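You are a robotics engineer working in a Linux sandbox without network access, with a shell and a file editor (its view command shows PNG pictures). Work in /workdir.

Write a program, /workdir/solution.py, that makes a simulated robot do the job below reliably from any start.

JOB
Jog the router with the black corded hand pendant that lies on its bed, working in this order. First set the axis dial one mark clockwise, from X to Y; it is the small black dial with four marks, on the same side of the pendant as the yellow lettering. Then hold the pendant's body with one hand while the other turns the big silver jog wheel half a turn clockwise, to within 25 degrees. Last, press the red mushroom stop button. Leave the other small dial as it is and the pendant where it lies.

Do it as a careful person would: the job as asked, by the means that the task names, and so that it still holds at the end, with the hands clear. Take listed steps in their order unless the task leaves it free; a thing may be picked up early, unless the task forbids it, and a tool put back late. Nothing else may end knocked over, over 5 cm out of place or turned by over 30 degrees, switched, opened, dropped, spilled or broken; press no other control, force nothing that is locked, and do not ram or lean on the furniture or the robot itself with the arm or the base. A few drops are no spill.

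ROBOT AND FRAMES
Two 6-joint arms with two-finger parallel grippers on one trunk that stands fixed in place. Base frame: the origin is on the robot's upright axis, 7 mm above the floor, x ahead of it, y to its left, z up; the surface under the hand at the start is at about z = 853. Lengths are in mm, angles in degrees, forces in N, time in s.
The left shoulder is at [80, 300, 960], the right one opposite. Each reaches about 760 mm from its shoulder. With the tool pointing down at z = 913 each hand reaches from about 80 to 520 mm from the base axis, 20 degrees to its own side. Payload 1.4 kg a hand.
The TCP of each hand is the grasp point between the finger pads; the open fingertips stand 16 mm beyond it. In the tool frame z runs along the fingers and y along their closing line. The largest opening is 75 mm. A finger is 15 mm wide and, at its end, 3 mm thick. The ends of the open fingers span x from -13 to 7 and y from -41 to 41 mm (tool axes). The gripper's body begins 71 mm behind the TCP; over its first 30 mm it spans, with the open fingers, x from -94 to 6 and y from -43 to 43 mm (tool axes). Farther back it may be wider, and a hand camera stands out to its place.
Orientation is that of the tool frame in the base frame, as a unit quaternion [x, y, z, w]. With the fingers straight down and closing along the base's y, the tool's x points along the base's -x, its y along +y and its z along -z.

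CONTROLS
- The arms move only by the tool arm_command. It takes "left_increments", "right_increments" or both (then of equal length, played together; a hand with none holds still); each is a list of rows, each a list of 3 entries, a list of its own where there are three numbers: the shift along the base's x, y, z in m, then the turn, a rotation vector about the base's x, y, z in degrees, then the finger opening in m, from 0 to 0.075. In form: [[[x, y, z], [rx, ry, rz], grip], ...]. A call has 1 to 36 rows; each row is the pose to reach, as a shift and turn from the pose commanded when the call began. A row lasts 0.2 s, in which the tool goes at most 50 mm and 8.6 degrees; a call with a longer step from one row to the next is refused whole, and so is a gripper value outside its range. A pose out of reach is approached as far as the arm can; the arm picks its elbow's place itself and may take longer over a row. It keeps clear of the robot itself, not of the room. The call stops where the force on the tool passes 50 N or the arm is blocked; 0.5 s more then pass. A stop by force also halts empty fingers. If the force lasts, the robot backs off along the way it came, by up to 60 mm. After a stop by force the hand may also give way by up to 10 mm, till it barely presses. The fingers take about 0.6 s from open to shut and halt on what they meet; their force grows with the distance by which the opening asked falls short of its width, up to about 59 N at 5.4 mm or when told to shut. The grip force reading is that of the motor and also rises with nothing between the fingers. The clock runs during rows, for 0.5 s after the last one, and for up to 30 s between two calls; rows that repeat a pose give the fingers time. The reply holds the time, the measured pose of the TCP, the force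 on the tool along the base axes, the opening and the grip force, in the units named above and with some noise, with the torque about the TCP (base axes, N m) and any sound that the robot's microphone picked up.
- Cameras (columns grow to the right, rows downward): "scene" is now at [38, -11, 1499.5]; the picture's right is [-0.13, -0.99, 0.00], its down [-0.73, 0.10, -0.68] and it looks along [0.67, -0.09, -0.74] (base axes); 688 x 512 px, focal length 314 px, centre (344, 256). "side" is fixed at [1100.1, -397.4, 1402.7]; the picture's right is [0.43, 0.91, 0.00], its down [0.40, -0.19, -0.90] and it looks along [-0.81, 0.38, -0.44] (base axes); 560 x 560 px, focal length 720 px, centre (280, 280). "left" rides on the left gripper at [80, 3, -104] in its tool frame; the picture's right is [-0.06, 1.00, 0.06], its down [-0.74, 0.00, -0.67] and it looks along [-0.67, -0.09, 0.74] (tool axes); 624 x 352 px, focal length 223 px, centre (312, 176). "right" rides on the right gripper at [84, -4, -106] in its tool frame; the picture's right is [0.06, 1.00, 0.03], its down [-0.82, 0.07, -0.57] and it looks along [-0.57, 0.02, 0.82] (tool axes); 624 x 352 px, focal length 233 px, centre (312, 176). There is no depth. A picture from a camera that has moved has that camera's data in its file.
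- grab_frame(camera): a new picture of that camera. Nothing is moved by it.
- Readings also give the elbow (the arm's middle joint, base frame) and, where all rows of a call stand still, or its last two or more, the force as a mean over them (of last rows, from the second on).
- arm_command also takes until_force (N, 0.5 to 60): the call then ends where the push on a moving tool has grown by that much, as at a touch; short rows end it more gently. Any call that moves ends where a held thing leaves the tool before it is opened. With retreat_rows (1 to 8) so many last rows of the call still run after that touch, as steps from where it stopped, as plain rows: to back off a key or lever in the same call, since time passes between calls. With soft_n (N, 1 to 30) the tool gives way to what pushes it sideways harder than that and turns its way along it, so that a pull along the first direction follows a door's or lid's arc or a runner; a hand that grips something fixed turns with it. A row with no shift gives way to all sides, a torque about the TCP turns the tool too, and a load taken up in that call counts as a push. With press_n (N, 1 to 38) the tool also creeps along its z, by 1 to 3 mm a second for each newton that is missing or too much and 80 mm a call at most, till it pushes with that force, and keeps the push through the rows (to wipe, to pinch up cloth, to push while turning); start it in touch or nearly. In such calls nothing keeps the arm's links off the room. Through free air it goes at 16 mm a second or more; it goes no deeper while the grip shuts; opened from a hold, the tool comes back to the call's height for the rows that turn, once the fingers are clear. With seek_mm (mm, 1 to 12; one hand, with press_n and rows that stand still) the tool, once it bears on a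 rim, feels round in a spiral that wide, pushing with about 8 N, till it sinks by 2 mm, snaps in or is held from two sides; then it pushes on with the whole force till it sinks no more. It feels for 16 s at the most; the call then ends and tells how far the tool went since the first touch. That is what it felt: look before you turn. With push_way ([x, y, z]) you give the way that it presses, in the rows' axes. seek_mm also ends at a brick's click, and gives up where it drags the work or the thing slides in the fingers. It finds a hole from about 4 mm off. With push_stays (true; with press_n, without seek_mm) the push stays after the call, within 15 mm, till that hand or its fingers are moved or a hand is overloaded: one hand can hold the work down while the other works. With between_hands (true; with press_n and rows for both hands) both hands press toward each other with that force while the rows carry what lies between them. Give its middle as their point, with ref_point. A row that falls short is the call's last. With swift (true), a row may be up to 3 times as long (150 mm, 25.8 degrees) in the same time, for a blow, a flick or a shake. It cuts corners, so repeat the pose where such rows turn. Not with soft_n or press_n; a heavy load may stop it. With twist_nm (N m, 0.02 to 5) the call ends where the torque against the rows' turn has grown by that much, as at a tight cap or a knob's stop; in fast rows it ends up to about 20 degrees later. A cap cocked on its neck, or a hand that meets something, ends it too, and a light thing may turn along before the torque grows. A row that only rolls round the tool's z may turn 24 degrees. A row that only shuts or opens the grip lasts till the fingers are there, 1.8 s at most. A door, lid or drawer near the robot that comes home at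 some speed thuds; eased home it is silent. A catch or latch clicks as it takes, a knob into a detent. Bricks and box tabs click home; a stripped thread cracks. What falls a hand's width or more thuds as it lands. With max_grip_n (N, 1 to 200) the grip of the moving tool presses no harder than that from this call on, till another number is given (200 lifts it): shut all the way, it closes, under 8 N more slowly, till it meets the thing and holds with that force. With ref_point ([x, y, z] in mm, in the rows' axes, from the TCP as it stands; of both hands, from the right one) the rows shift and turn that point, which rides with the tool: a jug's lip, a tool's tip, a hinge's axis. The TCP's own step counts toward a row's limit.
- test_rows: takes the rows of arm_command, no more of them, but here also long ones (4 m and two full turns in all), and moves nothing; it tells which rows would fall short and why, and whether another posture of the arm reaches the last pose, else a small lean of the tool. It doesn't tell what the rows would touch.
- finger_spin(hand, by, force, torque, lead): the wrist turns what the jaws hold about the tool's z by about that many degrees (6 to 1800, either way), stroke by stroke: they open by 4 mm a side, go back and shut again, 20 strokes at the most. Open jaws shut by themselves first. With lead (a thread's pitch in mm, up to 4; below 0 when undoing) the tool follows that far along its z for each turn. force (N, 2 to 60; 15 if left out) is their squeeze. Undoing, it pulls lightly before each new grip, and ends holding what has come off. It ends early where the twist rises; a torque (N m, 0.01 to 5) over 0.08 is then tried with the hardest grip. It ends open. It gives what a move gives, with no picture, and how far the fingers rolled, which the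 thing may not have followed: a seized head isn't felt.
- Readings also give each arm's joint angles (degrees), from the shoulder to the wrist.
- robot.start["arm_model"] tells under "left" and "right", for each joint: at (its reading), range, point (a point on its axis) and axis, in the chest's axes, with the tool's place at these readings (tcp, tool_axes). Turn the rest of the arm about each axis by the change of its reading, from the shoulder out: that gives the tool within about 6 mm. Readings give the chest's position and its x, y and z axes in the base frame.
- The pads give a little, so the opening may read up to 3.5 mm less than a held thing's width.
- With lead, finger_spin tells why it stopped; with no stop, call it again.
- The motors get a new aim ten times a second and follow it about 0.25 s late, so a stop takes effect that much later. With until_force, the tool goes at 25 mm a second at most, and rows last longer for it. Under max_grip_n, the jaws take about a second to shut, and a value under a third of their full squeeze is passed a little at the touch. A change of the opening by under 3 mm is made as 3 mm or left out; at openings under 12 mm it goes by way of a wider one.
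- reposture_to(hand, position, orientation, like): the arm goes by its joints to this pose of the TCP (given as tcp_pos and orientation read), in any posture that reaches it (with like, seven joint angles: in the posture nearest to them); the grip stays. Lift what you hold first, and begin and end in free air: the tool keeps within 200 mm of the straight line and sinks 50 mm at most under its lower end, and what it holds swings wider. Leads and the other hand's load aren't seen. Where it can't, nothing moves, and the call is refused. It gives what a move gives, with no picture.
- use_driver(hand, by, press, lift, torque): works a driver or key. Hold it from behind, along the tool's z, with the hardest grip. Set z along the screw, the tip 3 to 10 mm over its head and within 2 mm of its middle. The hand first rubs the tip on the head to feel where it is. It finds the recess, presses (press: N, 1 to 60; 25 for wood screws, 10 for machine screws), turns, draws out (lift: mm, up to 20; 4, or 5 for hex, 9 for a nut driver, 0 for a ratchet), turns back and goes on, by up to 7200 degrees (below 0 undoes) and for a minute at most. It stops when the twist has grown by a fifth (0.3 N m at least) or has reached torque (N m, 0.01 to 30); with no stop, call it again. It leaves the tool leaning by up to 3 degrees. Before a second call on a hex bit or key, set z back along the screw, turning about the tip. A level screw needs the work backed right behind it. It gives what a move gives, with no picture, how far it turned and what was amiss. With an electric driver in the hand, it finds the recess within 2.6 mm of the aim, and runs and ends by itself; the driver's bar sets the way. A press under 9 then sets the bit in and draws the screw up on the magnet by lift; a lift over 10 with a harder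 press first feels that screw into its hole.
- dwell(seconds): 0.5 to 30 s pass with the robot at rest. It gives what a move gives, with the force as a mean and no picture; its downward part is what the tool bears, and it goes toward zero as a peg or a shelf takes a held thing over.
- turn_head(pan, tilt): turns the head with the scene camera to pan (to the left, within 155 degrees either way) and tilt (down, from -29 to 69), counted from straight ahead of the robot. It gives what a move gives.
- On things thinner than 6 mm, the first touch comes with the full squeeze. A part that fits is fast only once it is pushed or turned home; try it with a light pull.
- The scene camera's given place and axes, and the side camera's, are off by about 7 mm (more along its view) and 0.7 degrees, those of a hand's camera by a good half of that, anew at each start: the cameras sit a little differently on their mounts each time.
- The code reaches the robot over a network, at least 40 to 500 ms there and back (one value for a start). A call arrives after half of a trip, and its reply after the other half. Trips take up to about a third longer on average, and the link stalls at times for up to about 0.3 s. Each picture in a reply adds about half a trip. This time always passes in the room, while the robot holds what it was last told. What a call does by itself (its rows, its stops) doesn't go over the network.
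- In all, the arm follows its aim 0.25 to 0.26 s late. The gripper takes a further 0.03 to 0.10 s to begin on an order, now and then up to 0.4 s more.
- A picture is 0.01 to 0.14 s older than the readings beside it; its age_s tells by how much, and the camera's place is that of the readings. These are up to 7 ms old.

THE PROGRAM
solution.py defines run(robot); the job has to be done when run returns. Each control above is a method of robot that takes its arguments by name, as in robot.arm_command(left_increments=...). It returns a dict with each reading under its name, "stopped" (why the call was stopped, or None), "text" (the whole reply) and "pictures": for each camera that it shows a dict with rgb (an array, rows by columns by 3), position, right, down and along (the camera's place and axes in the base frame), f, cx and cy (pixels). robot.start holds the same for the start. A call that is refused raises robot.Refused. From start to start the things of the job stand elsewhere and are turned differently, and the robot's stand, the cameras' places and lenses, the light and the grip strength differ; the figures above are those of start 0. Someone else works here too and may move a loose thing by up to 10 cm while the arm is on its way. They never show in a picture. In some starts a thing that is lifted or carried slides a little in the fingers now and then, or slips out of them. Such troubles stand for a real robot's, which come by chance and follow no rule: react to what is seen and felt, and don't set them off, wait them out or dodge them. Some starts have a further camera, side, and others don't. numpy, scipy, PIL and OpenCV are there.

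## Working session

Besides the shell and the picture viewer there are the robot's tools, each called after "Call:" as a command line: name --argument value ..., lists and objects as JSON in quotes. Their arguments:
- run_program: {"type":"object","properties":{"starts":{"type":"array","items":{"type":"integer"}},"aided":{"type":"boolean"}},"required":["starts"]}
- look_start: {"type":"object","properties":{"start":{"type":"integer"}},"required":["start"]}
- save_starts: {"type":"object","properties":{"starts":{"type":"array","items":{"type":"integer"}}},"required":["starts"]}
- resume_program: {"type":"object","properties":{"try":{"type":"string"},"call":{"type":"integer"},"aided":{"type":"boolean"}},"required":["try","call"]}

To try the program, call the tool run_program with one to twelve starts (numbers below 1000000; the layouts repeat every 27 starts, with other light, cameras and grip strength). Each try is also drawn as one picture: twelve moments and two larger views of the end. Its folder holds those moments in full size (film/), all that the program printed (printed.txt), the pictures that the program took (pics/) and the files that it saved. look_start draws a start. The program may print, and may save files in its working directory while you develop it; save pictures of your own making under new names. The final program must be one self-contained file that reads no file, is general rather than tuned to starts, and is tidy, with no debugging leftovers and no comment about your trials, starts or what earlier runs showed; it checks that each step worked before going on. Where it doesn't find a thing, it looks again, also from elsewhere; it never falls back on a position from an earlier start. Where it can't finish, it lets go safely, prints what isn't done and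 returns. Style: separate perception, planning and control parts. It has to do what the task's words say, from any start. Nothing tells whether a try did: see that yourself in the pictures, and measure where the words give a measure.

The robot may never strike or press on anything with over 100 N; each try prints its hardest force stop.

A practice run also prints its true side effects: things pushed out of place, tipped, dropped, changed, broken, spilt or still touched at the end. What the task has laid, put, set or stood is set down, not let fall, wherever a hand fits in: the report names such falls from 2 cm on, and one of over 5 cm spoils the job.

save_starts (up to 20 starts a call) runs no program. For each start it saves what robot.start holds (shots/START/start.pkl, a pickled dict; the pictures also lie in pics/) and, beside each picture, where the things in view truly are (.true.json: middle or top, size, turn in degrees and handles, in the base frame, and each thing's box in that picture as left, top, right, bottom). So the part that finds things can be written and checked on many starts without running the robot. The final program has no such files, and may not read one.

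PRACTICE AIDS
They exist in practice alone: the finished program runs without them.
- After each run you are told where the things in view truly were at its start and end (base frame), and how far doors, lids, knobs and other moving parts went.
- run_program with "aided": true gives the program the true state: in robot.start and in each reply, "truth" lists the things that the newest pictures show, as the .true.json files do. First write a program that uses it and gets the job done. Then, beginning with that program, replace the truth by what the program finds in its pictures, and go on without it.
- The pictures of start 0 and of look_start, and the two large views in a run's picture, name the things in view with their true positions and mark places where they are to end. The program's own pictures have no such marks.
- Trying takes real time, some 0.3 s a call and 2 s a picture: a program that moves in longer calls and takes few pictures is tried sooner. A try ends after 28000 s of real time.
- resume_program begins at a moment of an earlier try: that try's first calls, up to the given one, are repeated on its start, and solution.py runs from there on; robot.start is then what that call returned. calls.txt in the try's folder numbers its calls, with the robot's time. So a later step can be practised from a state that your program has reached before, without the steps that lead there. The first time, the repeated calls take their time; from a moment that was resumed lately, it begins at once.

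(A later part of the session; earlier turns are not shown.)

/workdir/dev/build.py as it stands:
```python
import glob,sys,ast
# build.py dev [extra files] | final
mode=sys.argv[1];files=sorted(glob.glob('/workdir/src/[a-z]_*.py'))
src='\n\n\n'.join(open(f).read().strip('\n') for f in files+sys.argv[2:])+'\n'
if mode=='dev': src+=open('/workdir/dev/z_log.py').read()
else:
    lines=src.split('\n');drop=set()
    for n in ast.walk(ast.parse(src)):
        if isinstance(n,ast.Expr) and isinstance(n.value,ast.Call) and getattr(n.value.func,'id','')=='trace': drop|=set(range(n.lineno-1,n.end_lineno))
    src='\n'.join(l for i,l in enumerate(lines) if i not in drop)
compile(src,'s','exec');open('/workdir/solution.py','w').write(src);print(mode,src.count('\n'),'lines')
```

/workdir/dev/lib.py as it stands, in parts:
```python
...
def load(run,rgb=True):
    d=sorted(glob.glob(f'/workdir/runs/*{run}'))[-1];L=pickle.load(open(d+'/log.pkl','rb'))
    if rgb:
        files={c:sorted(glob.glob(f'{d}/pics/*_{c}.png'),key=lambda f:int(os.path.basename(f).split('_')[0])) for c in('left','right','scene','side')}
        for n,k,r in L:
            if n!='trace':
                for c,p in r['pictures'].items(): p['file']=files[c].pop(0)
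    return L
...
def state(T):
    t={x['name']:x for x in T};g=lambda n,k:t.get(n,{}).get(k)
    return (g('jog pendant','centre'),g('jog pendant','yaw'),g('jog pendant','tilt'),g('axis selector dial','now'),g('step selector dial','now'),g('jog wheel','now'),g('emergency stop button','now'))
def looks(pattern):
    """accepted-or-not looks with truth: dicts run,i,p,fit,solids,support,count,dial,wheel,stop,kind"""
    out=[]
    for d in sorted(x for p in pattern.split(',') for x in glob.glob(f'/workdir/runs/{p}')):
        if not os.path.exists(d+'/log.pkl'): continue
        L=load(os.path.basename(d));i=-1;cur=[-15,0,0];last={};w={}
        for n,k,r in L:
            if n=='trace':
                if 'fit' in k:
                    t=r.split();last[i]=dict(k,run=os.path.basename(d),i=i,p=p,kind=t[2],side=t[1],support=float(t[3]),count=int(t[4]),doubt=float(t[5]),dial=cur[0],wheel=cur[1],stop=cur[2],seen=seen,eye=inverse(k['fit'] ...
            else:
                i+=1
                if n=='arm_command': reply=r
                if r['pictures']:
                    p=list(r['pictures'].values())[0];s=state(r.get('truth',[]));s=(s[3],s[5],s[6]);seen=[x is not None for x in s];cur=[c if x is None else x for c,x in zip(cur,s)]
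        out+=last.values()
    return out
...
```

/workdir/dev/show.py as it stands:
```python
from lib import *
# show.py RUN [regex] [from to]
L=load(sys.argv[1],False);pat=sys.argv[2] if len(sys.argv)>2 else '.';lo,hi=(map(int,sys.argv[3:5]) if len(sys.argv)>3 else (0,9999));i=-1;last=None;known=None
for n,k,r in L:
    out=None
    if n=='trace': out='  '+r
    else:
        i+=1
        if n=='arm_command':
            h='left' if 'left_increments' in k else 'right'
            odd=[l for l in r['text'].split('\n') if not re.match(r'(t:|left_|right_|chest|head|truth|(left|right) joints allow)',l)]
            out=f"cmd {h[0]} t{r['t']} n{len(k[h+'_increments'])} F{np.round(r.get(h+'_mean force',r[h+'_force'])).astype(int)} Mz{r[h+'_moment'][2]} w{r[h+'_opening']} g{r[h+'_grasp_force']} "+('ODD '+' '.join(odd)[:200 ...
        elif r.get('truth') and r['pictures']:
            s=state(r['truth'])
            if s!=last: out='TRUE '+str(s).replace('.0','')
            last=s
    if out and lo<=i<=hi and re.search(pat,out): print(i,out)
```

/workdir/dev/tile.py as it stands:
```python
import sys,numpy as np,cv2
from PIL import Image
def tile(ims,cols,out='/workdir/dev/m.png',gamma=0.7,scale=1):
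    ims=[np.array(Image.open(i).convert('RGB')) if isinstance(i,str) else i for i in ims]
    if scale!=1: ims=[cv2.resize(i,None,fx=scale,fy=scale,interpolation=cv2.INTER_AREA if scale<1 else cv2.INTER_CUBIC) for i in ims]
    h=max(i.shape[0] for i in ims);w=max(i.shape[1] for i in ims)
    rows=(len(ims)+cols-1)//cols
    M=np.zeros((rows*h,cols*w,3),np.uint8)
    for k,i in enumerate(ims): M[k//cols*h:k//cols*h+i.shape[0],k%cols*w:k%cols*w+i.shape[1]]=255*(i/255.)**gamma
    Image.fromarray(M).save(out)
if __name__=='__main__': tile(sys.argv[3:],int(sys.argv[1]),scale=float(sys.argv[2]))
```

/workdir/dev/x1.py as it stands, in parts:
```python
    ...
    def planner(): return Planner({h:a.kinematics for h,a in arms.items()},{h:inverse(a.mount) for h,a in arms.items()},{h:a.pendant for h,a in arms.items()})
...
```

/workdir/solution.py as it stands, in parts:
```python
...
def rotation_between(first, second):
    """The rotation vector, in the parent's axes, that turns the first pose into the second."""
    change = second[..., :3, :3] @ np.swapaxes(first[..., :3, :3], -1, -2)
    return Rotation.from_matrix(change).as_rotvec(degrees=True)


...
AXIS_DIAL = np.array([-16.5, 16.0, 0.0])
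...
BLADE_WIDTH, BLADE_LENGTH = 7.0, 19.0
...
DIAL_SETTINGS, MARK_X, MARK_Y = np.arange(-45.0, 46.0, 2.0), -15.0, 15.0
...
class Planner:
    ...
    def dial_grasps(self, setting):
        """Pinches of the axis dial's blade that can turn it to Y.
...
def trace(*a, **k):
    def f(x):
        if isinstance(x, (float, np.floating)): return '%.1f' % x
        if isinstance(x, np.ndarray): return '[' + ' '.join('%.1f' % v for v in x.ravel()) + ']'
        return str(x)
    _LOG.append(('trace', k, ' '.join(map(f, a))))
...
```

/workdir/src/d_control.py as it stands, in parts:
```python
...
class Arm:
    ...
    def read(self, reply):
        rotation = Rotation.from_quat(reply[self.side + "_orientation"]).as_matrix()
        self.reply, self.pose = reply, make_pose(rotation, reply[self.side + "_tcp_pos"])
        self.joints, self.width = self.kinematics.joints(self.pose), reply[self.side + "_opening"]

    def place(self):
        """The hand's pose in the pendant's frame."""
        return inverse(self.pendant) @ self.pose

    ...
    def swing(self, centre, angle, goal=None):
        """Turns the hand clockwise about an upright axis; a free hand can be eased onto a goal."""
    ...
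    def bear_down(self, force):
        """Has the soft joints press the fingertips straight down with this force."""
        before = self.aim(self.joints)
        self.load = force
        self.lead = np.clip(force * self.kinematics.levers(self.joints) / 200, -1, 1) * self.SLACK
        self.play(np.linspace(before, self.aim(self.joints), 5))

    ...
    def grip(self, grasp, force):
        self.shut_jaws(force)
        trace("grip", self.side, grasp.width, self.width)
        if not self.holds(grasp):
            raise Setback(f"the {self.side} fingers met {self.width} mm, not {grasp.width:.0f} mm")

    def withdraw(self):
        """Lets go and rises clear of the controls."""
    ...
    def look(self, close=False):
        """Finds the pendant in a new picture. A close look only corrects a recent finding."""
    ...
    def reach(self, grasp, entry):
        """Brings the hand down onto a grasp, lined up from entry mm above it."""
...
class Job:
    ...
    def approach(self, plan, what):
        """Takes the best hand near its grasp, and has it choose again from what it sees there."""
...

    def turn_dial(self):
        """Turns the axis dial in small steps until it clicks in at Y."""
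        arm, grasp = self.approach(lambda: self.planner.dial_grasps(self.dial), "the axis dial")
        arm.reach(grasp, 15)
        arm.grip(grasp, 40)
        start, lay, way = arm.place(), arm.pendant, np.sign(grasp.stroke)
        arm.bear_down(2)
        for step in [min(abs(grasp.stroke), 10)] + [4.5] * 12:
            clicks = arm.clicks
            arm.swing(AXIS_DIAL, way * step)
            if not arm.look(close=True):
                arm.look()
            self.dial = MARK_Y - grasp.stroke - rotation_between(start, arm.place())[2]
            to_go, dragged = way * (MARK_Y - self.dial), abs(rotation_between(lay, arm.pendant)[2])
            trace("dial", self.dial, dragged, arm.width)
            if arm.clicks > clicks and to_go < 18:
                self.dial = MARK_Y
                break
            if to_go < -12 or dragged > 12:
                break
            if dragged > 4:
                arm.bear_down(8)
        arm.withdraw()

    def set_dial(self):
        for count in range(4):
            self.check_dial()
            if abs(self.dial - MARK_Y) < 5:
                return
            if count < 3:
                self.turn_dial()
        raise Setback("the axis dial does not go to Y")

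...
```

```bash
cd /workdir/dev; cat > dl.py <<'E'
from lib import *
E=[];R=[]
for d in sorted(x for p in sys.argv[1].split(',') for x in glob.glob(f'/workdir/runs/{p}')):
    if not os.path.exists(d+'/log.pkl'): continue
    L=load(os.path.basename(d),False);true=-15;seq=[];clicked=False;n2=0
    for n,k,r in L:
        if n=='trace':
            t=r.split()
            if t[0]=='dial': seq.append((float(t[1]),true,clicked))
            if t[0]=='DIAL':
                if seq: E.append((os.path.basename(d),w,*seq[-1]));seq=[]
                n2+=1
                if n2%2==0: R.append((os.path.basename(d),true,float(t[2]),float(t[3])))
            if t[0]=='REACH': w=float(t[2]);clicked=False
        else:
            if 'click' in str(r.get('heard')): clicked=True
            if r.get('truth') and r['pictures']:
                s=state(r['truth'])[3]
                if s is not None: true=s
print('last est / true / click');print([(e[0][4:].replace('start',''),e[1],e[2],e[3]) for e in E if not e[4] or abs(e[2]-e[3])>3.5 or e[2]>19]);print(len(E),sum(e[4] for e in E),np.percentile([e[3] for e in E if e[4]],[0,10,50,90,100]))
a=np.array([r[1:] for r in R]);e=a[:,1]-a[:,0];print(len(a),np.percentile(e,[0,2,10,50,90,98,100]));print([(r[0][4:].replace('start',''),*r[1:]) for r in R if abs(r[2]-r[1])>4.5])
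E
python3 dl.py '01[1-7]*,022*'
```

```text
last est / true / click
[('7', 19.0, 17.9, 13.6), ('11', 19.0, 20.7, 15.5), ('2021', 19.0, 22.9, 14.7), ('5407', 19.0, 25.6, 16.4), ('8103', 7.0, 29.6, 30.5), ('8111', 19.0, 19.2, 16.2), ('8124', 19.0, 19.4, 16.7)]
54 53 [13.3 13.6 15.8 17.  18. ]
135 [-10.   -6.   -2.    2.    5.2   9.4  10. ]
[('1', 15.9, 21.0, 10.0), ('7', -15.0, -21.0, 8.3), ('13', -15.0, -21.0, 10.8), ('2', 15.8, 21.0, 10.9), ('4', 16.0, 21.0, 9.6), ('18', 15.9, 21.0, 5.0), ('23', -15.0, -9.0, 9.7), ('25', -15.0, -25.0, 5.2), ('46', 16.1, 21.0, 11.7), ('49', 15.8, 21.0, 8.2), ('2021', -15.0, -7.0, 6.5), ('2021', -15.0, -5.0, 7.0), ('2021', -15.0, -5.0, 6.0), ('2021', -15.0, -9.0, 7.7), ('2021', -15.0, -5.0, 8.2), ('5401', 15.9, 25.0, 14.3), ('5401', 15.0, 23.0, 14.5), ('5403', -15.0, -9.0, 9.0), ('8103', -15.0, -9.0, 7.9), ('8103', 30.7, 23.0, 7.9), ('8103', 16.0, 21.0, 8.0), ('8113', -15.0, -21.0, 8.9), ('8118', 15.0, 21.0, 6.0), ('8122', -15.0, -7.0, 8.5), ('8122', 16.1, 21.0, 5.8), ('8122', 15.0, 23.0, 8.2)]
```

```bash
cd /workdir/dev; python3 - <<'E'
from lib import *
for d in sorted(glob.glob('/workdir/runs/0[12]*')):
    if not os.path.exists(d+'/log.pkl'): continue
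    i=-1
    for x in pickle.load(open(d+'/log.pkl','rb')):
        if x[0]=='trace': continue
        i+=1
        if x[0]!='arm_command' and 'heard' in str(x[-1].get('text')): print(d[-16:],i,x[0],x[-1].get('heard'))
L=load('022_start8103',False);R=[r for n,k,r in L if n!='trace'];print(R[44]['text'][:200],[k for k in R[44]]);print([ (i,R[i].get('heard')) for i in range(len(R)) if R[i].get('heard')])
E
python3 show.py 022_start8103 'REACH|grip|swing|SETB|ODD|dial|DIAL|TRUE' 74 100 | cut -c1-130
```

```text
taken ['stopped', 'text', 'taken', 'truth', 'pictures']
[(77, 'click'), (207, 'click')]
75   swing -10.0 [-1.1 0.7 0.3] [-0.3 -0.2 0.4] 20.7 43.1
76 TRUE ([636, -104, 871], -113, 0, 21.3, -0, -0, 0)
76   dial 21.8 0.5 20.7
77 cmd r t115.9 n3 F[-8 -2  0] Mz-0.06 w20.7 g35.5 ODD heard: click
77   swing -4.5 [-0.4 -0.3 0.5] [0.1 0.1 -0.4] 20.7 39.1
78 TRUE ([636, -104, 871], -113, 0, 16.7, -0, -0, 0)
78   dial 17.0 0.6 20.7
83 TRUE ([636, -104, 871], -113, 0, 16, -0, -0, 0)
83   DIAL 15.0 21.0 4.3 17.0
86   DIAL 15.0 21.0 8.0 15.0
91   REACH right 0 21.0 48.0 [11.5 48.1 49.0 34.3 -18.1 -20.9]
```

```bash
cd /workdir && python3 - <<'E'
p='src/d_control.py';s=open(p).read()
old=s[s.index('    def turn_dial(self):'):s.index('    def set_dial(self):')]
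new='''    def turn_dial(self):
        """Turns the axis dial in small steps until it clicks in at Y, or must be there by the angle."""
        arm, grasp = self.approach(lambda: self.planner.dial_grasps(self.dial), "the axis dial")
        arm.reach(grasp, 15)
        arm.grip(grasp, 40)
        start, lay, way = arm.place(), arm.pendant, np.sign(grasp.stroke)
        slip = 2 if grasp.width == BLADE_WIDTH else 6  # how far the blade may lag behind the fingers
        arm.bear_down(2)
        for step in [min(abs(grasp.stroke), 10)] + [4.5] * 12:
            clicks = arm.clicks
            arm.swing(AXIS_DIAL, way * step)
            if not arm.look(close=True):
                arm.look()
            self.dial = MARK_Y - grasp.stroke - rotation_between(start, arm.place())[2]
            to_go, dragged = way * (MARK_Y - self.dial), abs(rotation_between(lay, arm.pendant)[2])
            trace("dial", self.dial, dragged, arm.width)
            if arm.clicks > clicks and to_go < 18:
                self.dial = MARK_Y
                break
            if to_go < -slip or dragged > 12:
                break
            if dragged > 4:
                arm.bear_down(8)
        arm.withdraw()
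        if arm.clicks > clicks and abs(to_go) < 12:
            self.dial = MARK_Y

'''
s=s.replace(old,new);open(p,'w').write(s)
E
python3 dev/build.py final; awk 'length>120' solution.py; grep -n -E "[^.]trace\(|pickle|open\(" solution.py; md5sum solution.py
python3 - <<'E'
import ast,re,collections
s=open('/workdir/solution.py').read();t=ast.parse(s);names=set()
for n in ast.walk(t):
    if isinstance(n,(ast.FunctionDef,ast.ClassDef)): names.add(n.name)
    if isinstance(n,ast.Name) and isinstance(n.ctx,ast.Store): names.add(n.id)
    if isinstance(n,ast.Attribute) and isinstance(n.ctx,ast.Store): names.add(n.attr)
c=collections.Counter(re.findall(r'\w+',s));print([n for n in names if c[n]<2])
E
```

```text
final 1353 lines
35c375a70a1846551463c7664cf40e17  solution.py
[]
```

Call:
run_program --starts '[27009,27010,27011,27012,27013,27014,27015,27016,27017]'

```text
start 27009: the program ran to its end; ended at 271 s after 173 calls; force stops 0; side effects: none; picture: runs/023_start27009/film.png
truly, at the start (base frame, mm): axis selector dial middle [544.0, -41.0, 916.0], turned to -15.0 degrees (shut -45.0, open 45.0); jog pendant middle [562.0, -37.0, 886.0], turned 38.0 degrees; jog wheel middle [596.0, -81.0, 915.0], turned to -0.0 degrees (shut 0.0, open 360.0); emergency stop button middle [529.0, 4.0, 924.0], slid to 0.0 (shut 0.0, open 4.0); pendant cord middle [688.0, 105.0, 815.0]; step selector dial middle [570.0, -20.0, 916.0], turned to -0.0 degrees (shut -35.0, open 35.0); brass setting block middle [789.0, 151.0, 877.0], turned -93.0 degrees
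truly, at the end (base frame, mm): axis selector dial middle [541.0, -43.0, 916.0], turned to 15.0 degrees (shut -45.0, open 45.0); jog pendant middle [559.0, -40.0, 886.0], turned 36.0 degrees; jog wheel middle [593.0, -85.0, 915.0], turned to 181.8 degrees (shut 0.0, open 360.0); emergency stop button middle [528.0, 2.0, 920.0], slid to 4.5 (shut 0.0, open 4.0); step selector dial middle [568.0, -23.0, 916.0], turned to 0.0 degrees (shut -35.0, open 35.0); pendant cord middle [686.0, 104.0, 815.0]; brass setting block middle [789.0, 151.0, 877.0], turned -93.0 degrees
truly, parts that move: axis selector dial turns from -45 (shut) to 45 (open) degrees: -15 at the start, -15 to 16.2 on the way, 15 at the end; jog wheel turns from 0 (shut) to 360 (open) degrees: -0 at the start, -0.3 to 181.8 on the way, 181.8 at the end; emergency stop button slides from 0 (shut) to 4 (open) mm: 0 at the start, 0 to 4.5 on the way, 4.5 at the end; step selector dial turns from -35 (shut) to 35 (open) degrees: -0 at the start, -0 to -0 on the way, 0 at the end; wooden clamp knob turns from -180 (shut) to 1800 (open) degrees: -128 at the start, -128 to -128 on the way, -128 at the end; wooden clamp arm turns from 0 (shut) to 80 (open) degrees: 0 at the start, 0 to 0 on the way, 0 at the end; spindle head slides from -70 (shut) to 75 (open) mm: -0 at the start, -0 to -0 on the way, -0 at the end; brush skirt slides from 0 (shut) to 30 (open) mm: -0 at the start, -0 to -0 on the way, -0 at the end
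Done: axis dial at Y, wheel turned by 182 degrees, stop button pressed.

start 27010: the program ran to its end; ended at 278 s after 161 calls; force stops 0; side effects: none; picture: runs/023_start27010/film.png
truly, at the start (base frame, mm): axis selector dial middle [489.0, -114.0, 902.0], turned to -15.0 degrees (shut -45.0, open 45.0); jog pendant middle [482.0, -132.0, 872.0], turned -84.0 degrees; jog wheel middle [427.0, -137.0, 901.0], turned to -0.0 degrees (shut 0.0, open 360.0); emergency stop button middle [534.0, -126.0, 910.0], slid to 0.0 (shut 0.0, open 4.0); step selector dial middle [492.0, -147.0, 902.0], turned to 0.0 degrees (shut -35.0, open 35.0); pendant cord middle [514.0, 87.0, 805.0]; brass setting block middle [756.0, 101.0, 862.0], turned -95.0 degrees; computer mouse middle [823.0, -148.0, 870.0], turned 5.0 degrees
truly, at the end (base frame, mm): axis selector dial middle [492.0, -101.0, 902.0], turned to 15.0 degrees (shut -45.0, open 45.0); jog pendant middle [481.0, -117.0, 872.0], turned -96.0 degrees; jog wheel middle [426.0, -111.0, 901.0], turned to 179.6 degrees (shut 0.0, open 360.0); emergency stop button middle [534.0, -122.0, 906.0], slid to 4.5 (shut 0.0, open 4.0); step selector dial middle [488.0, -134.0, 902.0], turned to -0.0 degrees (shut -35.0, open 35.0); pendant cord middle [517.0, 117.0, 797.0]; brass setting block middle [756.0, 101.0, 862.0], turned -95.0 degrees
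truly, parts that move: axis selector dial turns from -45 (shut) to 45 (open) degrees: -15 at the start, -15 to 15 on the way, 15 at the end; jog wheel turns from 0 (shut) to 360 (open) degrees: -0 at the start, -0 to 179.6 on the way, 179.6 at the end; emergency stop button slides from 0 (shut) to 4 (open) mm: 0 at the start, 0 to 4.5 on the way, 4.5 at the end; step selector dial turns from -35 (shut) to 35 (open) degrees: 0 at the start, 0 to 0 on the way, -0 at the end; wooden clamp knob turns from -180 (shut) to 1800 (open) degrees: -128 at the start, -128 to -128 on the way, -128 at the end; wooden clamp arm turns from 0 (shut) to 80 (open) degrees: 0 at the start, 0 to 0 on the way, 0 at the end; primary mouse button slides from 0 (shut) to 2 (open) mm: -0 at the start, -0 to -0 on the way, -0 at the end; spindle head slides from -70 (shut) to 75 (open) mm: -0 at the start, -0 to -0 on the way, -0 at the end
Done: axis dial at Y, wheel turned by 180 degrees, stop button pressed.

start 27011: the program ran to its end; ended at 266 s after 141 calls; force stops 0; side effects: none; picture: runs/023_start27011/film.png
truly, at the start (base frame, mm): axis selector dial middle [635.0, -40.0, 906.0], turned to -15.0 degrees (shut -45.0, open 45.0); jog pendant middle [651.0, -50.0, 876.0], turned -3.0 degrees; jog wheel middle [649.0, -105.0, 905.0], turned to -0.0 degrees (shut 0.0, open 360.0); emergency stop button middle [654.0, 3.0, 914.0], slid to 0.0 (shut 0.0, open 4.0); pendant cord middle [641.0, 67.0, 814.0]; secondary mouse button middle [741.0, -170.0, 878.0], slid to -0.0 (shut 0.0, open 2.0); step selector dial middle [668.0, -42.0, 906.0], turned to 0.0 degrees (shut -35.0, open 35.0); computer mouse middle [751.0, -142.0, 874.0], turned -85.0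 degrees; primary mouse button middle [766.0, -168.0, 878.0], slid to -0.0 (shut 0.0, open 2.0); brass setting block middle [765.0, 111.0, 866.0], turned -96.0 degrees
truly, at the end (base frame, mm): axis selector dial middle [635.0, -41.0, 906.0], turned to 15.0 degrees (shut -45.0, open 45.0); jog pendant middle [651.0, -50.0, 876.0], turned -3.0 degrees; jog wheel middle [648.0, -106.0, 905.0], turned to 179.1 degrees (shut 0.0, open 360.0); emergency stop button middle [653.0, 3.0, 910.0], slid to 4.5 (shut 0.0, open 4.0); step selector dial middle [668.0, -42.0, 906.0], turned to -0.0 degrees (shut -35.0, open 35.0); secondary mouse button middle [741.0, -170.0, 878.0], slid to -0.0 (shut 0.0, open 2.0); pendant cord middle [641.0, 68.0, 814.0]; primary mouse button middle [766.0, -168.0, 878.0], slid to -0.0 (shut 0.0, open 2.0); computer mouse middle [751.0, -142.0, 874.0], turned -85.0 degrees; brass setting block middle [765.0, 111.0, 866.0], turned -96.0 degrees
truly, parts that move: axis selector dial turns from -45 (shut) to 45 (open) degrees: -15 at the start, -15.1 to 16.7 on the way, 15 at the end; jog wheel turns from 0 (shut) to 360 (open) degrees: -0 at the start, -0 to 179.1 on the way, 179.1 at the end; emergency stop button slides from 0 (shut) to 4 (open) mm: 0 at the start, 0 to 4.5 on the way, 4.5 at the end; secondary mouse button slides from 0 (shut) to 2 (open) mm: -0 at the start, -0 to -0 on the way, -0 at the end; step selector dial turns from -35 (shut) to 35 (open) degrees: 0 at the start, 0 to 0 on the way, -0 at the end; primary mouse button slides from 0 (shut) to 2 (open) mm: -0 at the start, -0 to -0 on the way, -0 at the end; wooden clamp knob turns from -180 (shut) to 1800 (open) degrees: -128 at the start, -128 to -128 on the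 way, -128 at the end; wooden clamp arm turns from 0 (shut) to 80 (open) degrees: 0 at the start, 0 to 0 on the way, 0 at the end
Done: axis dial at Y, wheel turned by 178 degrees, stop button pressed.

start 27012: the program ran to its end; ended at 332 s after 181 calls; force stops 0; side effects: none; picture: runs/023_start27012/film.png
truly, at the start (base frame, mm): axis selector dial middle [580.0, -130.0, 899.0], turned to -15.0 degrees (shut -45.0, open 45.0); jog pendant middle [596.0, -121.0, 869.0], turned 57.0 degrees; jog wheel middle [642.0, -151.0, 899.0], turned to -0.0 degrees (shut 0.0, open 360.0); emergency stop button middle [552.0, -92.0, 908.0], slid to 0.0 (shut 0.0, open 4.0); step selector dial middle [598.0, -102.0, 899.0], turned to -0.0 degrees (shut -35.0, open 35.0); pendant cord middle [707.0, 59.0, 802.0]; computer mouse middle [776.0, -117.0, 868.0], turned -13.0 degrees; brass setting block middle [768.0, 83.0, 860.0], turned -97.0 degrees; secondary mouse button middle [799.0, -136.0, 872.0], slid to -0.0 (shut 0.0, open 2.0); scroll wheel middle [802.0, -123.0, 872.0], turned to 0.0 degrees (shut 0.0, open 360.0)
truly, at the end (base frame, mm): axis selector dial middle [581.0, -132.0, 899.0], turned to 15.0 degrees (shut -45.0, open 45.0); jog pendant middle [597.0, -123.0, 869.0], turned 57.0 degrees; jog wheel middle [643.0, -153.0, 899.0], turned to 180.9 degrees (shut 0.0, open 360.0); emergency stop button middle [553.0, -94.0, 903.0], slid to 4.5 (shut 0.0, open 4.0); step selector dial middle [599.0, -104.0, 899.0], turned to -0.0 degrees (shut -35.0, open 35.0); computer mouse middle [776.0, -117.0, 868.0], turned -13.0 degrees; pendant cord middle [707.0, 59.0, 801.0]
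truly, parts that move: axis selector dial turns from -45 (shut) to 45 (open) degrees: -15 at the start, -16.6 to 16.1 on the way, 15 at the end; jog wheel turns from 0 (shut) to 360 (open) degrees: -0 at the start, -0 to 180.9 on the way, 180.9 at the end; emergency stop button slides from 0 (shut) to 4 (open) mm: 0 at the start, 0 to 4.5 on the way, 4.5 at the end; step selector dial turns from -35 (shut) to 35 (open) degrees: -0 at the start, -0 to -0 on the way, -0 at the end; secondary mouse button slides from 0 (shut) to 2 (open) mm: -0 at the start, -0 to -0 on the way, -0 at the end; scroll wheel turns from 0 (shut) to 360 (open) degrees: 0 at the start, 0 to 0 on the way, 0 at the end; wooden clamp knob turns from -180 (shut) to 1800 (open) degrees: -128 at the start, -128 to -128 on the way, -128 at the end; wooden clamp bolt slides from -172 (shut) to 1243 (open) mm: -0 at the start, -0 to -0 on the way, -0 at the end
Done: axis dial at Y, wheel turned by 178 degrees, stop button pressed.

start 27013: the program ran to its end; ended at 333 s after 167 calls; force stops 0; side effects: none; picture: runs/023_start27013/film.png
truly, at the start (base frame, mm): axis selector dial middle [536.0, -99.0, 901.0], turned to -15.0 degrees (shut -45.0, open 45.0); jog pendant middle [525.0, -85.0, 871.0], turned 155.0 degrees; jog wheel middle [548.0, -35.0, 901.0], turned to 0.0 degrees (shut 0.0, open 360.0); emergency stop button middle [503.0, -133.0, 910.0], slid to 0.0 (shut 0.0, open 4.0); step selector dial middle [506.0, -86.0, 901.0], turned to 0.0 degrees (shut -35.0, open 35.0); pendant cord middle [655.0, 195.0, 722.0]; brass setting block middle [746.0, 163.0, 862.0], turned -92.0 degrees
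truly, at the end (base frame, mm): axis selector dial middle [539.0, -102.0, 901.0], turned to 15.0 degrees (shut -45.0, open 45.0); jog pendant middle [528.0, -87.0, 871.0], turned 155.0 degrees; jog wheel middle [552.0, -37.0, 901.0], turned to 182.1 degrees (shut 0.0, open 360.0); emergency stop button middle [505.0, -135.0, 905.0], slid to 4.5 (shut 0.0, open 4.0); step selector dial middle [509.0, -88.0, 901.0], turned to -0.0 degrees (shut -35.0, open 35.0); pendant cord middle [655.0, 194.0, 722.0]; brass setting block middle [746.0, 163.0, 862.0], turned -92.0 degrees
truly, parts that move: axis selector dial turns from -45 (shut) to 45 (open) degrees: -15 at the start, -17.7 to 15.9 on the way, 15 at the end; jog wheel turns from 0 (shut) to 360 (open) degrees: 0 at the start, -0.2 to 182.1 on the way, 182.1 at the end; emergency stop button slides from 0 (shut) to 4 (open) mm: 0 at the start, 0 to 4.5 on the way, 4.5 at the end; step selector dial turns from -35 (shut) to 35 (open) degrees: 0 at the start, 0 to 0 on the way, -0 at the end; wooden clamp knob turns from -180 (shut) to 1800 (open) degrees: -128 at the start, -128 to -128 on the way, -128 at the end; secondary mouse button slides from 0 (shut) to 2 (open) mm: -0 at the start, -0 to -0 on the way, -0 at the end; wooden clamp arm turns from 0 (shut) to 80 (open) degrees: 0 at the start, 0 to 0 on the way, 0 at the end; scroll wheel turns from 0 (shut) to 360 (open) degrees: 0 at the start, 0 to 0 on the way, 0 at the end
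Done: axis dial at Y, wheel turned by 182 degrees, stop button pressed.

start 27014: the program ran to its end; ended at 385 s after 225 calls; force stops 0; side effects: none; picture: runs/023_start27014/film.png
truly, at the start (base frame, mm): axis selector dial middle [567.0, 32.0, 908.0], turned to -15.0 degrees (shut -45.0, open 45.0); jog pendant middle [583.0, 41.0, 878.0], turned 56.0 degrees; jog wheel middle [629.0, 11.0, 908.0], turned to -0.0 degrees (shut 0.0, open 360.0); emergency stop button middle [539.0, 71.0, 917.0], slid to 0.0 (shut 0.0, open 4.0); step selector dial middle [585.0, 60.0, 908.0], turned to -0.0 degrees (shut -35.0, open 35.0); pendant cord middle [713.0, 219.0, 800.0]; brass setting block middle [819.0, 249.0, 868.0], turned -89.0 degrees
truly, at the end (base frame, mm): axis selector dial middle [566.0, 30.0, 908.0], turned to 15.0 degrees (shut -45.0, open 45.0); jog pendant middle [582.0, 39.0, 878.0], turned 58.0 degrees; jog wheel middle [629.0, 9.0, 908.0], turned to 186.6 degrees (shut 0.0, open 360.0); emergency stop button middle [538.0, 67.0, 912.0], slid to 4.5 (shut 0.0, open 4.0); step selector dial middle [584.0, 58.0, 908.0], turned to -0.0 degrees (shut -35.0, open 35.0); pendant cord middle [714.0, 219.0, 800.0]
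truly, parts that move: axis selector dial turns from -45 (shut) to 45 (open) degrees: -15 at the start, -15 to 16 on the way, 15 at the end; jog wheel turns from 0 (shut) to 360 (open) degrees: -0 at the start, -0 to 186.6 on the way, 186.6 at the end; emergency stop button slides from 0 (shut) to 4 (open) mm: 0 at the start, 0 to 4.5 on the way, 4.5 at the end; step selector dial turns from -35 (shut) to 35 (open) degrees: -0 at the start, -0 to -0 on the way, -0 at the end; wooden clamp knob turns from -180 (shut) to 1800 (open) degrees: -128 at the start, -128 to -128 on the way, -128 at the end; wooden clamp arm turns from 0 (shut) to 80 (open) degrees: 0 at the start, 0 to 0 on the way, 0 at the end; spindle head slides from -70 (shut) to 75 (open) mm: -0 at the start, -0 to -0 on the way, -0 at the end; brush skirt slides from 0 (shut) to 30 (open) mm: -0 at the start, -0 to -0 on the way, -0 at the end
Done: axis dial at Y, wheel turned by 178 degrees, stop button pressed.

start 27015: the program ran to its end; ended at 248 s after 150 calls; force stops 0; side effects: none; picture: runs/023_start27015/film.png
truly, at the start (base frame, mm): axis selector dial middle [569.0, -22.0, 908.0], turned to -15.0 degrees (shut -45.0, open 45.0); jog pendant middle [563.0, -5.0, 877.0], turned 138.0 degrees; jog wheel middle [600.0, 36.0, 907.0], turned to 0.0 degrees (shut 0.0, open 360.0); emergency stop button middle [527.0, -44.0, 916.0], slid to 0.0 (shut 0.0, open 4.0); step selector dial middle [545.0, 0.0, 908.0], turned to 0.0 degrees (shut -35.0, open 35.0); pendant cord middle [759.0, 201.0, 717.0]
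truly, at the end (base frame, mm): axis selector dial middle [571.0, -23.0, 908.0], turned to 15.0 degrees (shut -45.0, open 45.0); jog pendant middle [564.0, -5.0, 877.0], turned 138.0 degrees; jog wheel middle [601.0, 37.0, 907.0], turned to 181.4 degrees (shut 0.0, open 360.0); emergency stop button middle [529.0, -44.0, 912.0], slid to 4.5 (shut 0.0, open 4.0); step selector dial middle [546.0, -1.0, 908.0], turned to -0.0 degrees (shut -35.0, open 35.0)
truly, parts that move: axis selector dial turns from -45 (shut) to 45 (open) degrees: -15 at the start, -15 to 15 on the way, 15 at the end; jog wheel turns from 0 (shut) to 360 (open) degrees: 0 at the start, -0.1 to 181.4 on the way, 181.4 at the end; emergency stop button slides from 0 (shut) to 4 (open) mm: 0 at the start, 0 to 4.5 on the way, 4.5 at the end; step selector dial turns from -35 (shut) to 35 (open) degrees: 0 at the start, 0 to 0 on the way, -0 at the end; secondary mouse button slides from 0 (shut) to 2 (open) mm: -0 at the start, -0 to -0 on the way, -0 at the end; wooden clamp knob turns from -180 (shut) to 1800 (open) degrees: -128 at the start, -128 to -128 on the way, -128 at the end; wooden clamp arm turns from 0 (shut) to 80 (open) degrees: 0 at the start, 0 to 0 on the way, 0 at the end; scroll wheel turns from 0 (shut) to 360 (open) degrees: 0 at the start, 0 to 0 on the way, 0 at the end
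Done: axis dial at Y, wheel turned by 182 degrees, stop button pressed.

start 27016: the program ran to its end; ended at 238 s after 145 calls; force stops 0; side effects: none; picture: runs/023_start27016/film.png
truly, at the start (base frame, mm): axis selector dial middle [518.0, -16.0, 910.0], turned to -15.0 degrees (shut -45.0, open 45.0); jog pendant middle [534.0, -25.0, 880.0], turned -1.0 degrees; jog wheel middle [534.0, -80.0, 909.0], turned to 0.0 degrees (shut 0.0, open 360.0); emergency stop button middle [535.0, 28.0, 918.0], slid to 0.0 (shut 0.0, open 4.0); pendant cord middle [567.0, 109.0, 823.0]; step selector dial middle [551.0, -16.0, 910.0], turned to 0.0 degrees (shut -35.0, open 35.0); brass setting block middle [752.0, 174.0, 870.0], turned -94.0 degrees; seat slat middle [661.0, -635.0, 866.0], turned -5.0 degrees
truly, at the end (base frame, mm): axis selector dial middle [518.0, -16.0, 910.0], turned to 15.0 degrees (shut -45.0, open 45.0); jog pendant middle [534.0, -25.0, 880.0], turned -1.0 degrees; jog wheel middle [533.0, -81.0, 909.0], turned to 180.4 degrees (shut 0.0, open 360.0); emergency stop button middle [535.0, 28.0, 914.0], slid to 4.5 (shut 0.0, open 4.0); pendant cord middle [567.0, 110.0, 823.0]; step selector dial middle [551.0, -16.0, 910.0], turned to -0.0 degrees (shut -35.0, open 35.0); brass setting block middle [752.0, 174.0, 870.0], turned -94.0 degrees
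truly, parts that move: axis selector dial turns from -45 (shut) to 45 (open) degrees: -15 at the start, -15 to 15.4 on the way, 15 at the end; jog wheel turns from 0 (shut) to 360 (open) degrees: 0 at the start, -0.3 to 180.4 on the way, 180.4 at the end; emergency stop button slides from 0 (shut) to 4 (open) mm: 0 at the start, 0 to 4.5 on the way, 4.5 at the end; step selector dial turns from -35 (shut) to 35 (open) degrees: 0 at the start, 0 to 0 on the way, -0 at the end; wooden clamp knob turns from -180 (shut) to 1800 (open) degrees: -128 at the start, -128 to -128 on the way, -128 at the end; wooden clamp arm turns from 0 (shut) to 80 (open) degrees: 0 at the start, 0 to 0 on the way, 0 at the end; secondary mouse button slides from 0 (shut) to 2 (open) mm: -0 at the start, -0 to -0 on the way, -0 at the end; primary mouse button slides from 0 (shut) to 2 (open) mm: -0 at the start, -0 to -0 on the way, -0 at the end
Done: axis dial at Y, wheel turned by 176 degrees, stop button pressed.

start 27017: the program ran to its end; ended at 329 s after 173 calls; force stops 0; side effects: none; picture: runs/023_start27017/film.png
truly, at the start (base frame, mm): axis selector dial middle [606.0, 11.0, 910.0], turned to -15.0 degrees (shut -45.0, open 45.0); jog pendant middle [596.0, -5.0, 880.0], turned -97.0 degrees; jog wheel middle [541.0, 2.0, 910.0], turned to -0.0 degrees (shut 0.0, open 360.0); emergency stop button middle [648.0, -11.0, 919.0], slid to 0.0 (shut 0.0, open 4.0); pendant cord middle [528.0, 267.0, 801.0]; brass setting block middle [712.0, 307.0, 872.0], turned -83.0 degrees; step selector dial middle [602.0, -22.0, 910.0], turned to 0.0 degrees (shut -35.0, open 35.0); computer mouse middle [738.0, 95.0, 879.0], turned 12.0 degrees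; primary mouse button middle [762.0, 113.0, 883.0], slid to -0.0 (shut 0.0, open 2.0); wooden clamp knob middle [787.0, 157.0, 924.0], turned to -128.0 degrees (shut -180.0, open 1800.0); scroll wheel middle [764.0, 101.0, 883.0], turned to 0.0 degrees (shut 0.0, open 360.0); secondary mouse button middle [767.0, 88.0, 883.0], slid to -0.0 (shut 0.0, open 2.0); wooden clamp arm middle [813.0, 157.0, 879.0], turned to 0.0 degrees (shut 0.0, open 80.0)
truly, at the end (base frame, mm): axis selector dial middle [610.0, 2.0, 910.0], turned to 15.0 degrees (shut -45.0, open 45.0); jog pendant middle [600.0, -14.0, 880.0], turned -95.0 degrees; jog wheel middle [545.0, -8.0, 910.0], turned to 179.1 degrees (shut 0.0, open 360.0); emergency stop button middle [652.0, -19.0, 915.0], slid to 4.5 (shut 0.0, open 4.0); pendant cord middle [529.0, 262.0, 802.0]; brass setting block middle [712.0, 307.0, 872.0], turned -83.0 degrees; step selector dial middle [607.0, -31.0, 910.0], turned to -0.0 degrees (shut -35.0, open 35.0); computer mouse middle [738.0, 95.0, 879.0], turned 12.0 degrees; wooden clamp knob middle [787.0, 157.0, 924.0], turned to -128.0 degrees (shut -180.0, open 1800.0); primary mouse button middle [762.0, 113.0, 883.0], slid to -0.0 (shut 0.0, open 2.0); wooden clamp washer middle [787.0, 157.0, 890.0], slid to -0.5 (shut -2.0, open 8.0); scroll wheel middle [764.0, 101.0, 883.0], turned to 0.0 degrees (shut 0.0, open 360.0); secondary mouse button middle [767.0, 88.0, 883.0], slid to -0.0 (shut 0.0, open 2.0)
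truly, parts that move: axis selector dial turns from -45 (shut) to 45 (open) degrees: -15 at the start, -15 to 15 on the way, 15 at the end; jog wheel turns from 0 (shut) to 360 (open) degrees: -0 at the start, -0.3 to 179.2 on the way, 179.1 at the end; emergency stop button slides from 0 (shut) to 4 (open) mm: 0 at the start, 0 to 4.5 on the way, 4.5 at the end; step selector dial turns from -35 (shut) to 35 (open) degrees: 0 at the start, 0 to 0 on the way, -0 at the end; primary mouse button slides from 0 (shut) to 2 (open) mm: -0 at the start, -0 to -0 on the way, -0 at the end; wooden clamp knob turns from -180 (shut) to 1800 (open) degrees: -128 at the start, -128 to -128 on the way, -128 at the end; scroll wheel turns from 0 (shut) to 360 (open) degrees: 0 at the start, 0 to 0 on the way, 0 at the end; secondary mouse button slides from 0 (shut) to 2 (open) mm: -0 at the start, -0 to -0 on the way, -0 at the end
Done: axis dial at Y, wheel turned by 178 degrees, stop button pressed.
```

```bash
cd /workdir && md5sum solution.py && wc -l solution.py && ls
```

```text
35c375a70a1846551463c7664cf40e17  solution.py
1353 solution.py
dev
pics
runs
shots
solution.py
src
src_008
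src_012
src_015
start0
```

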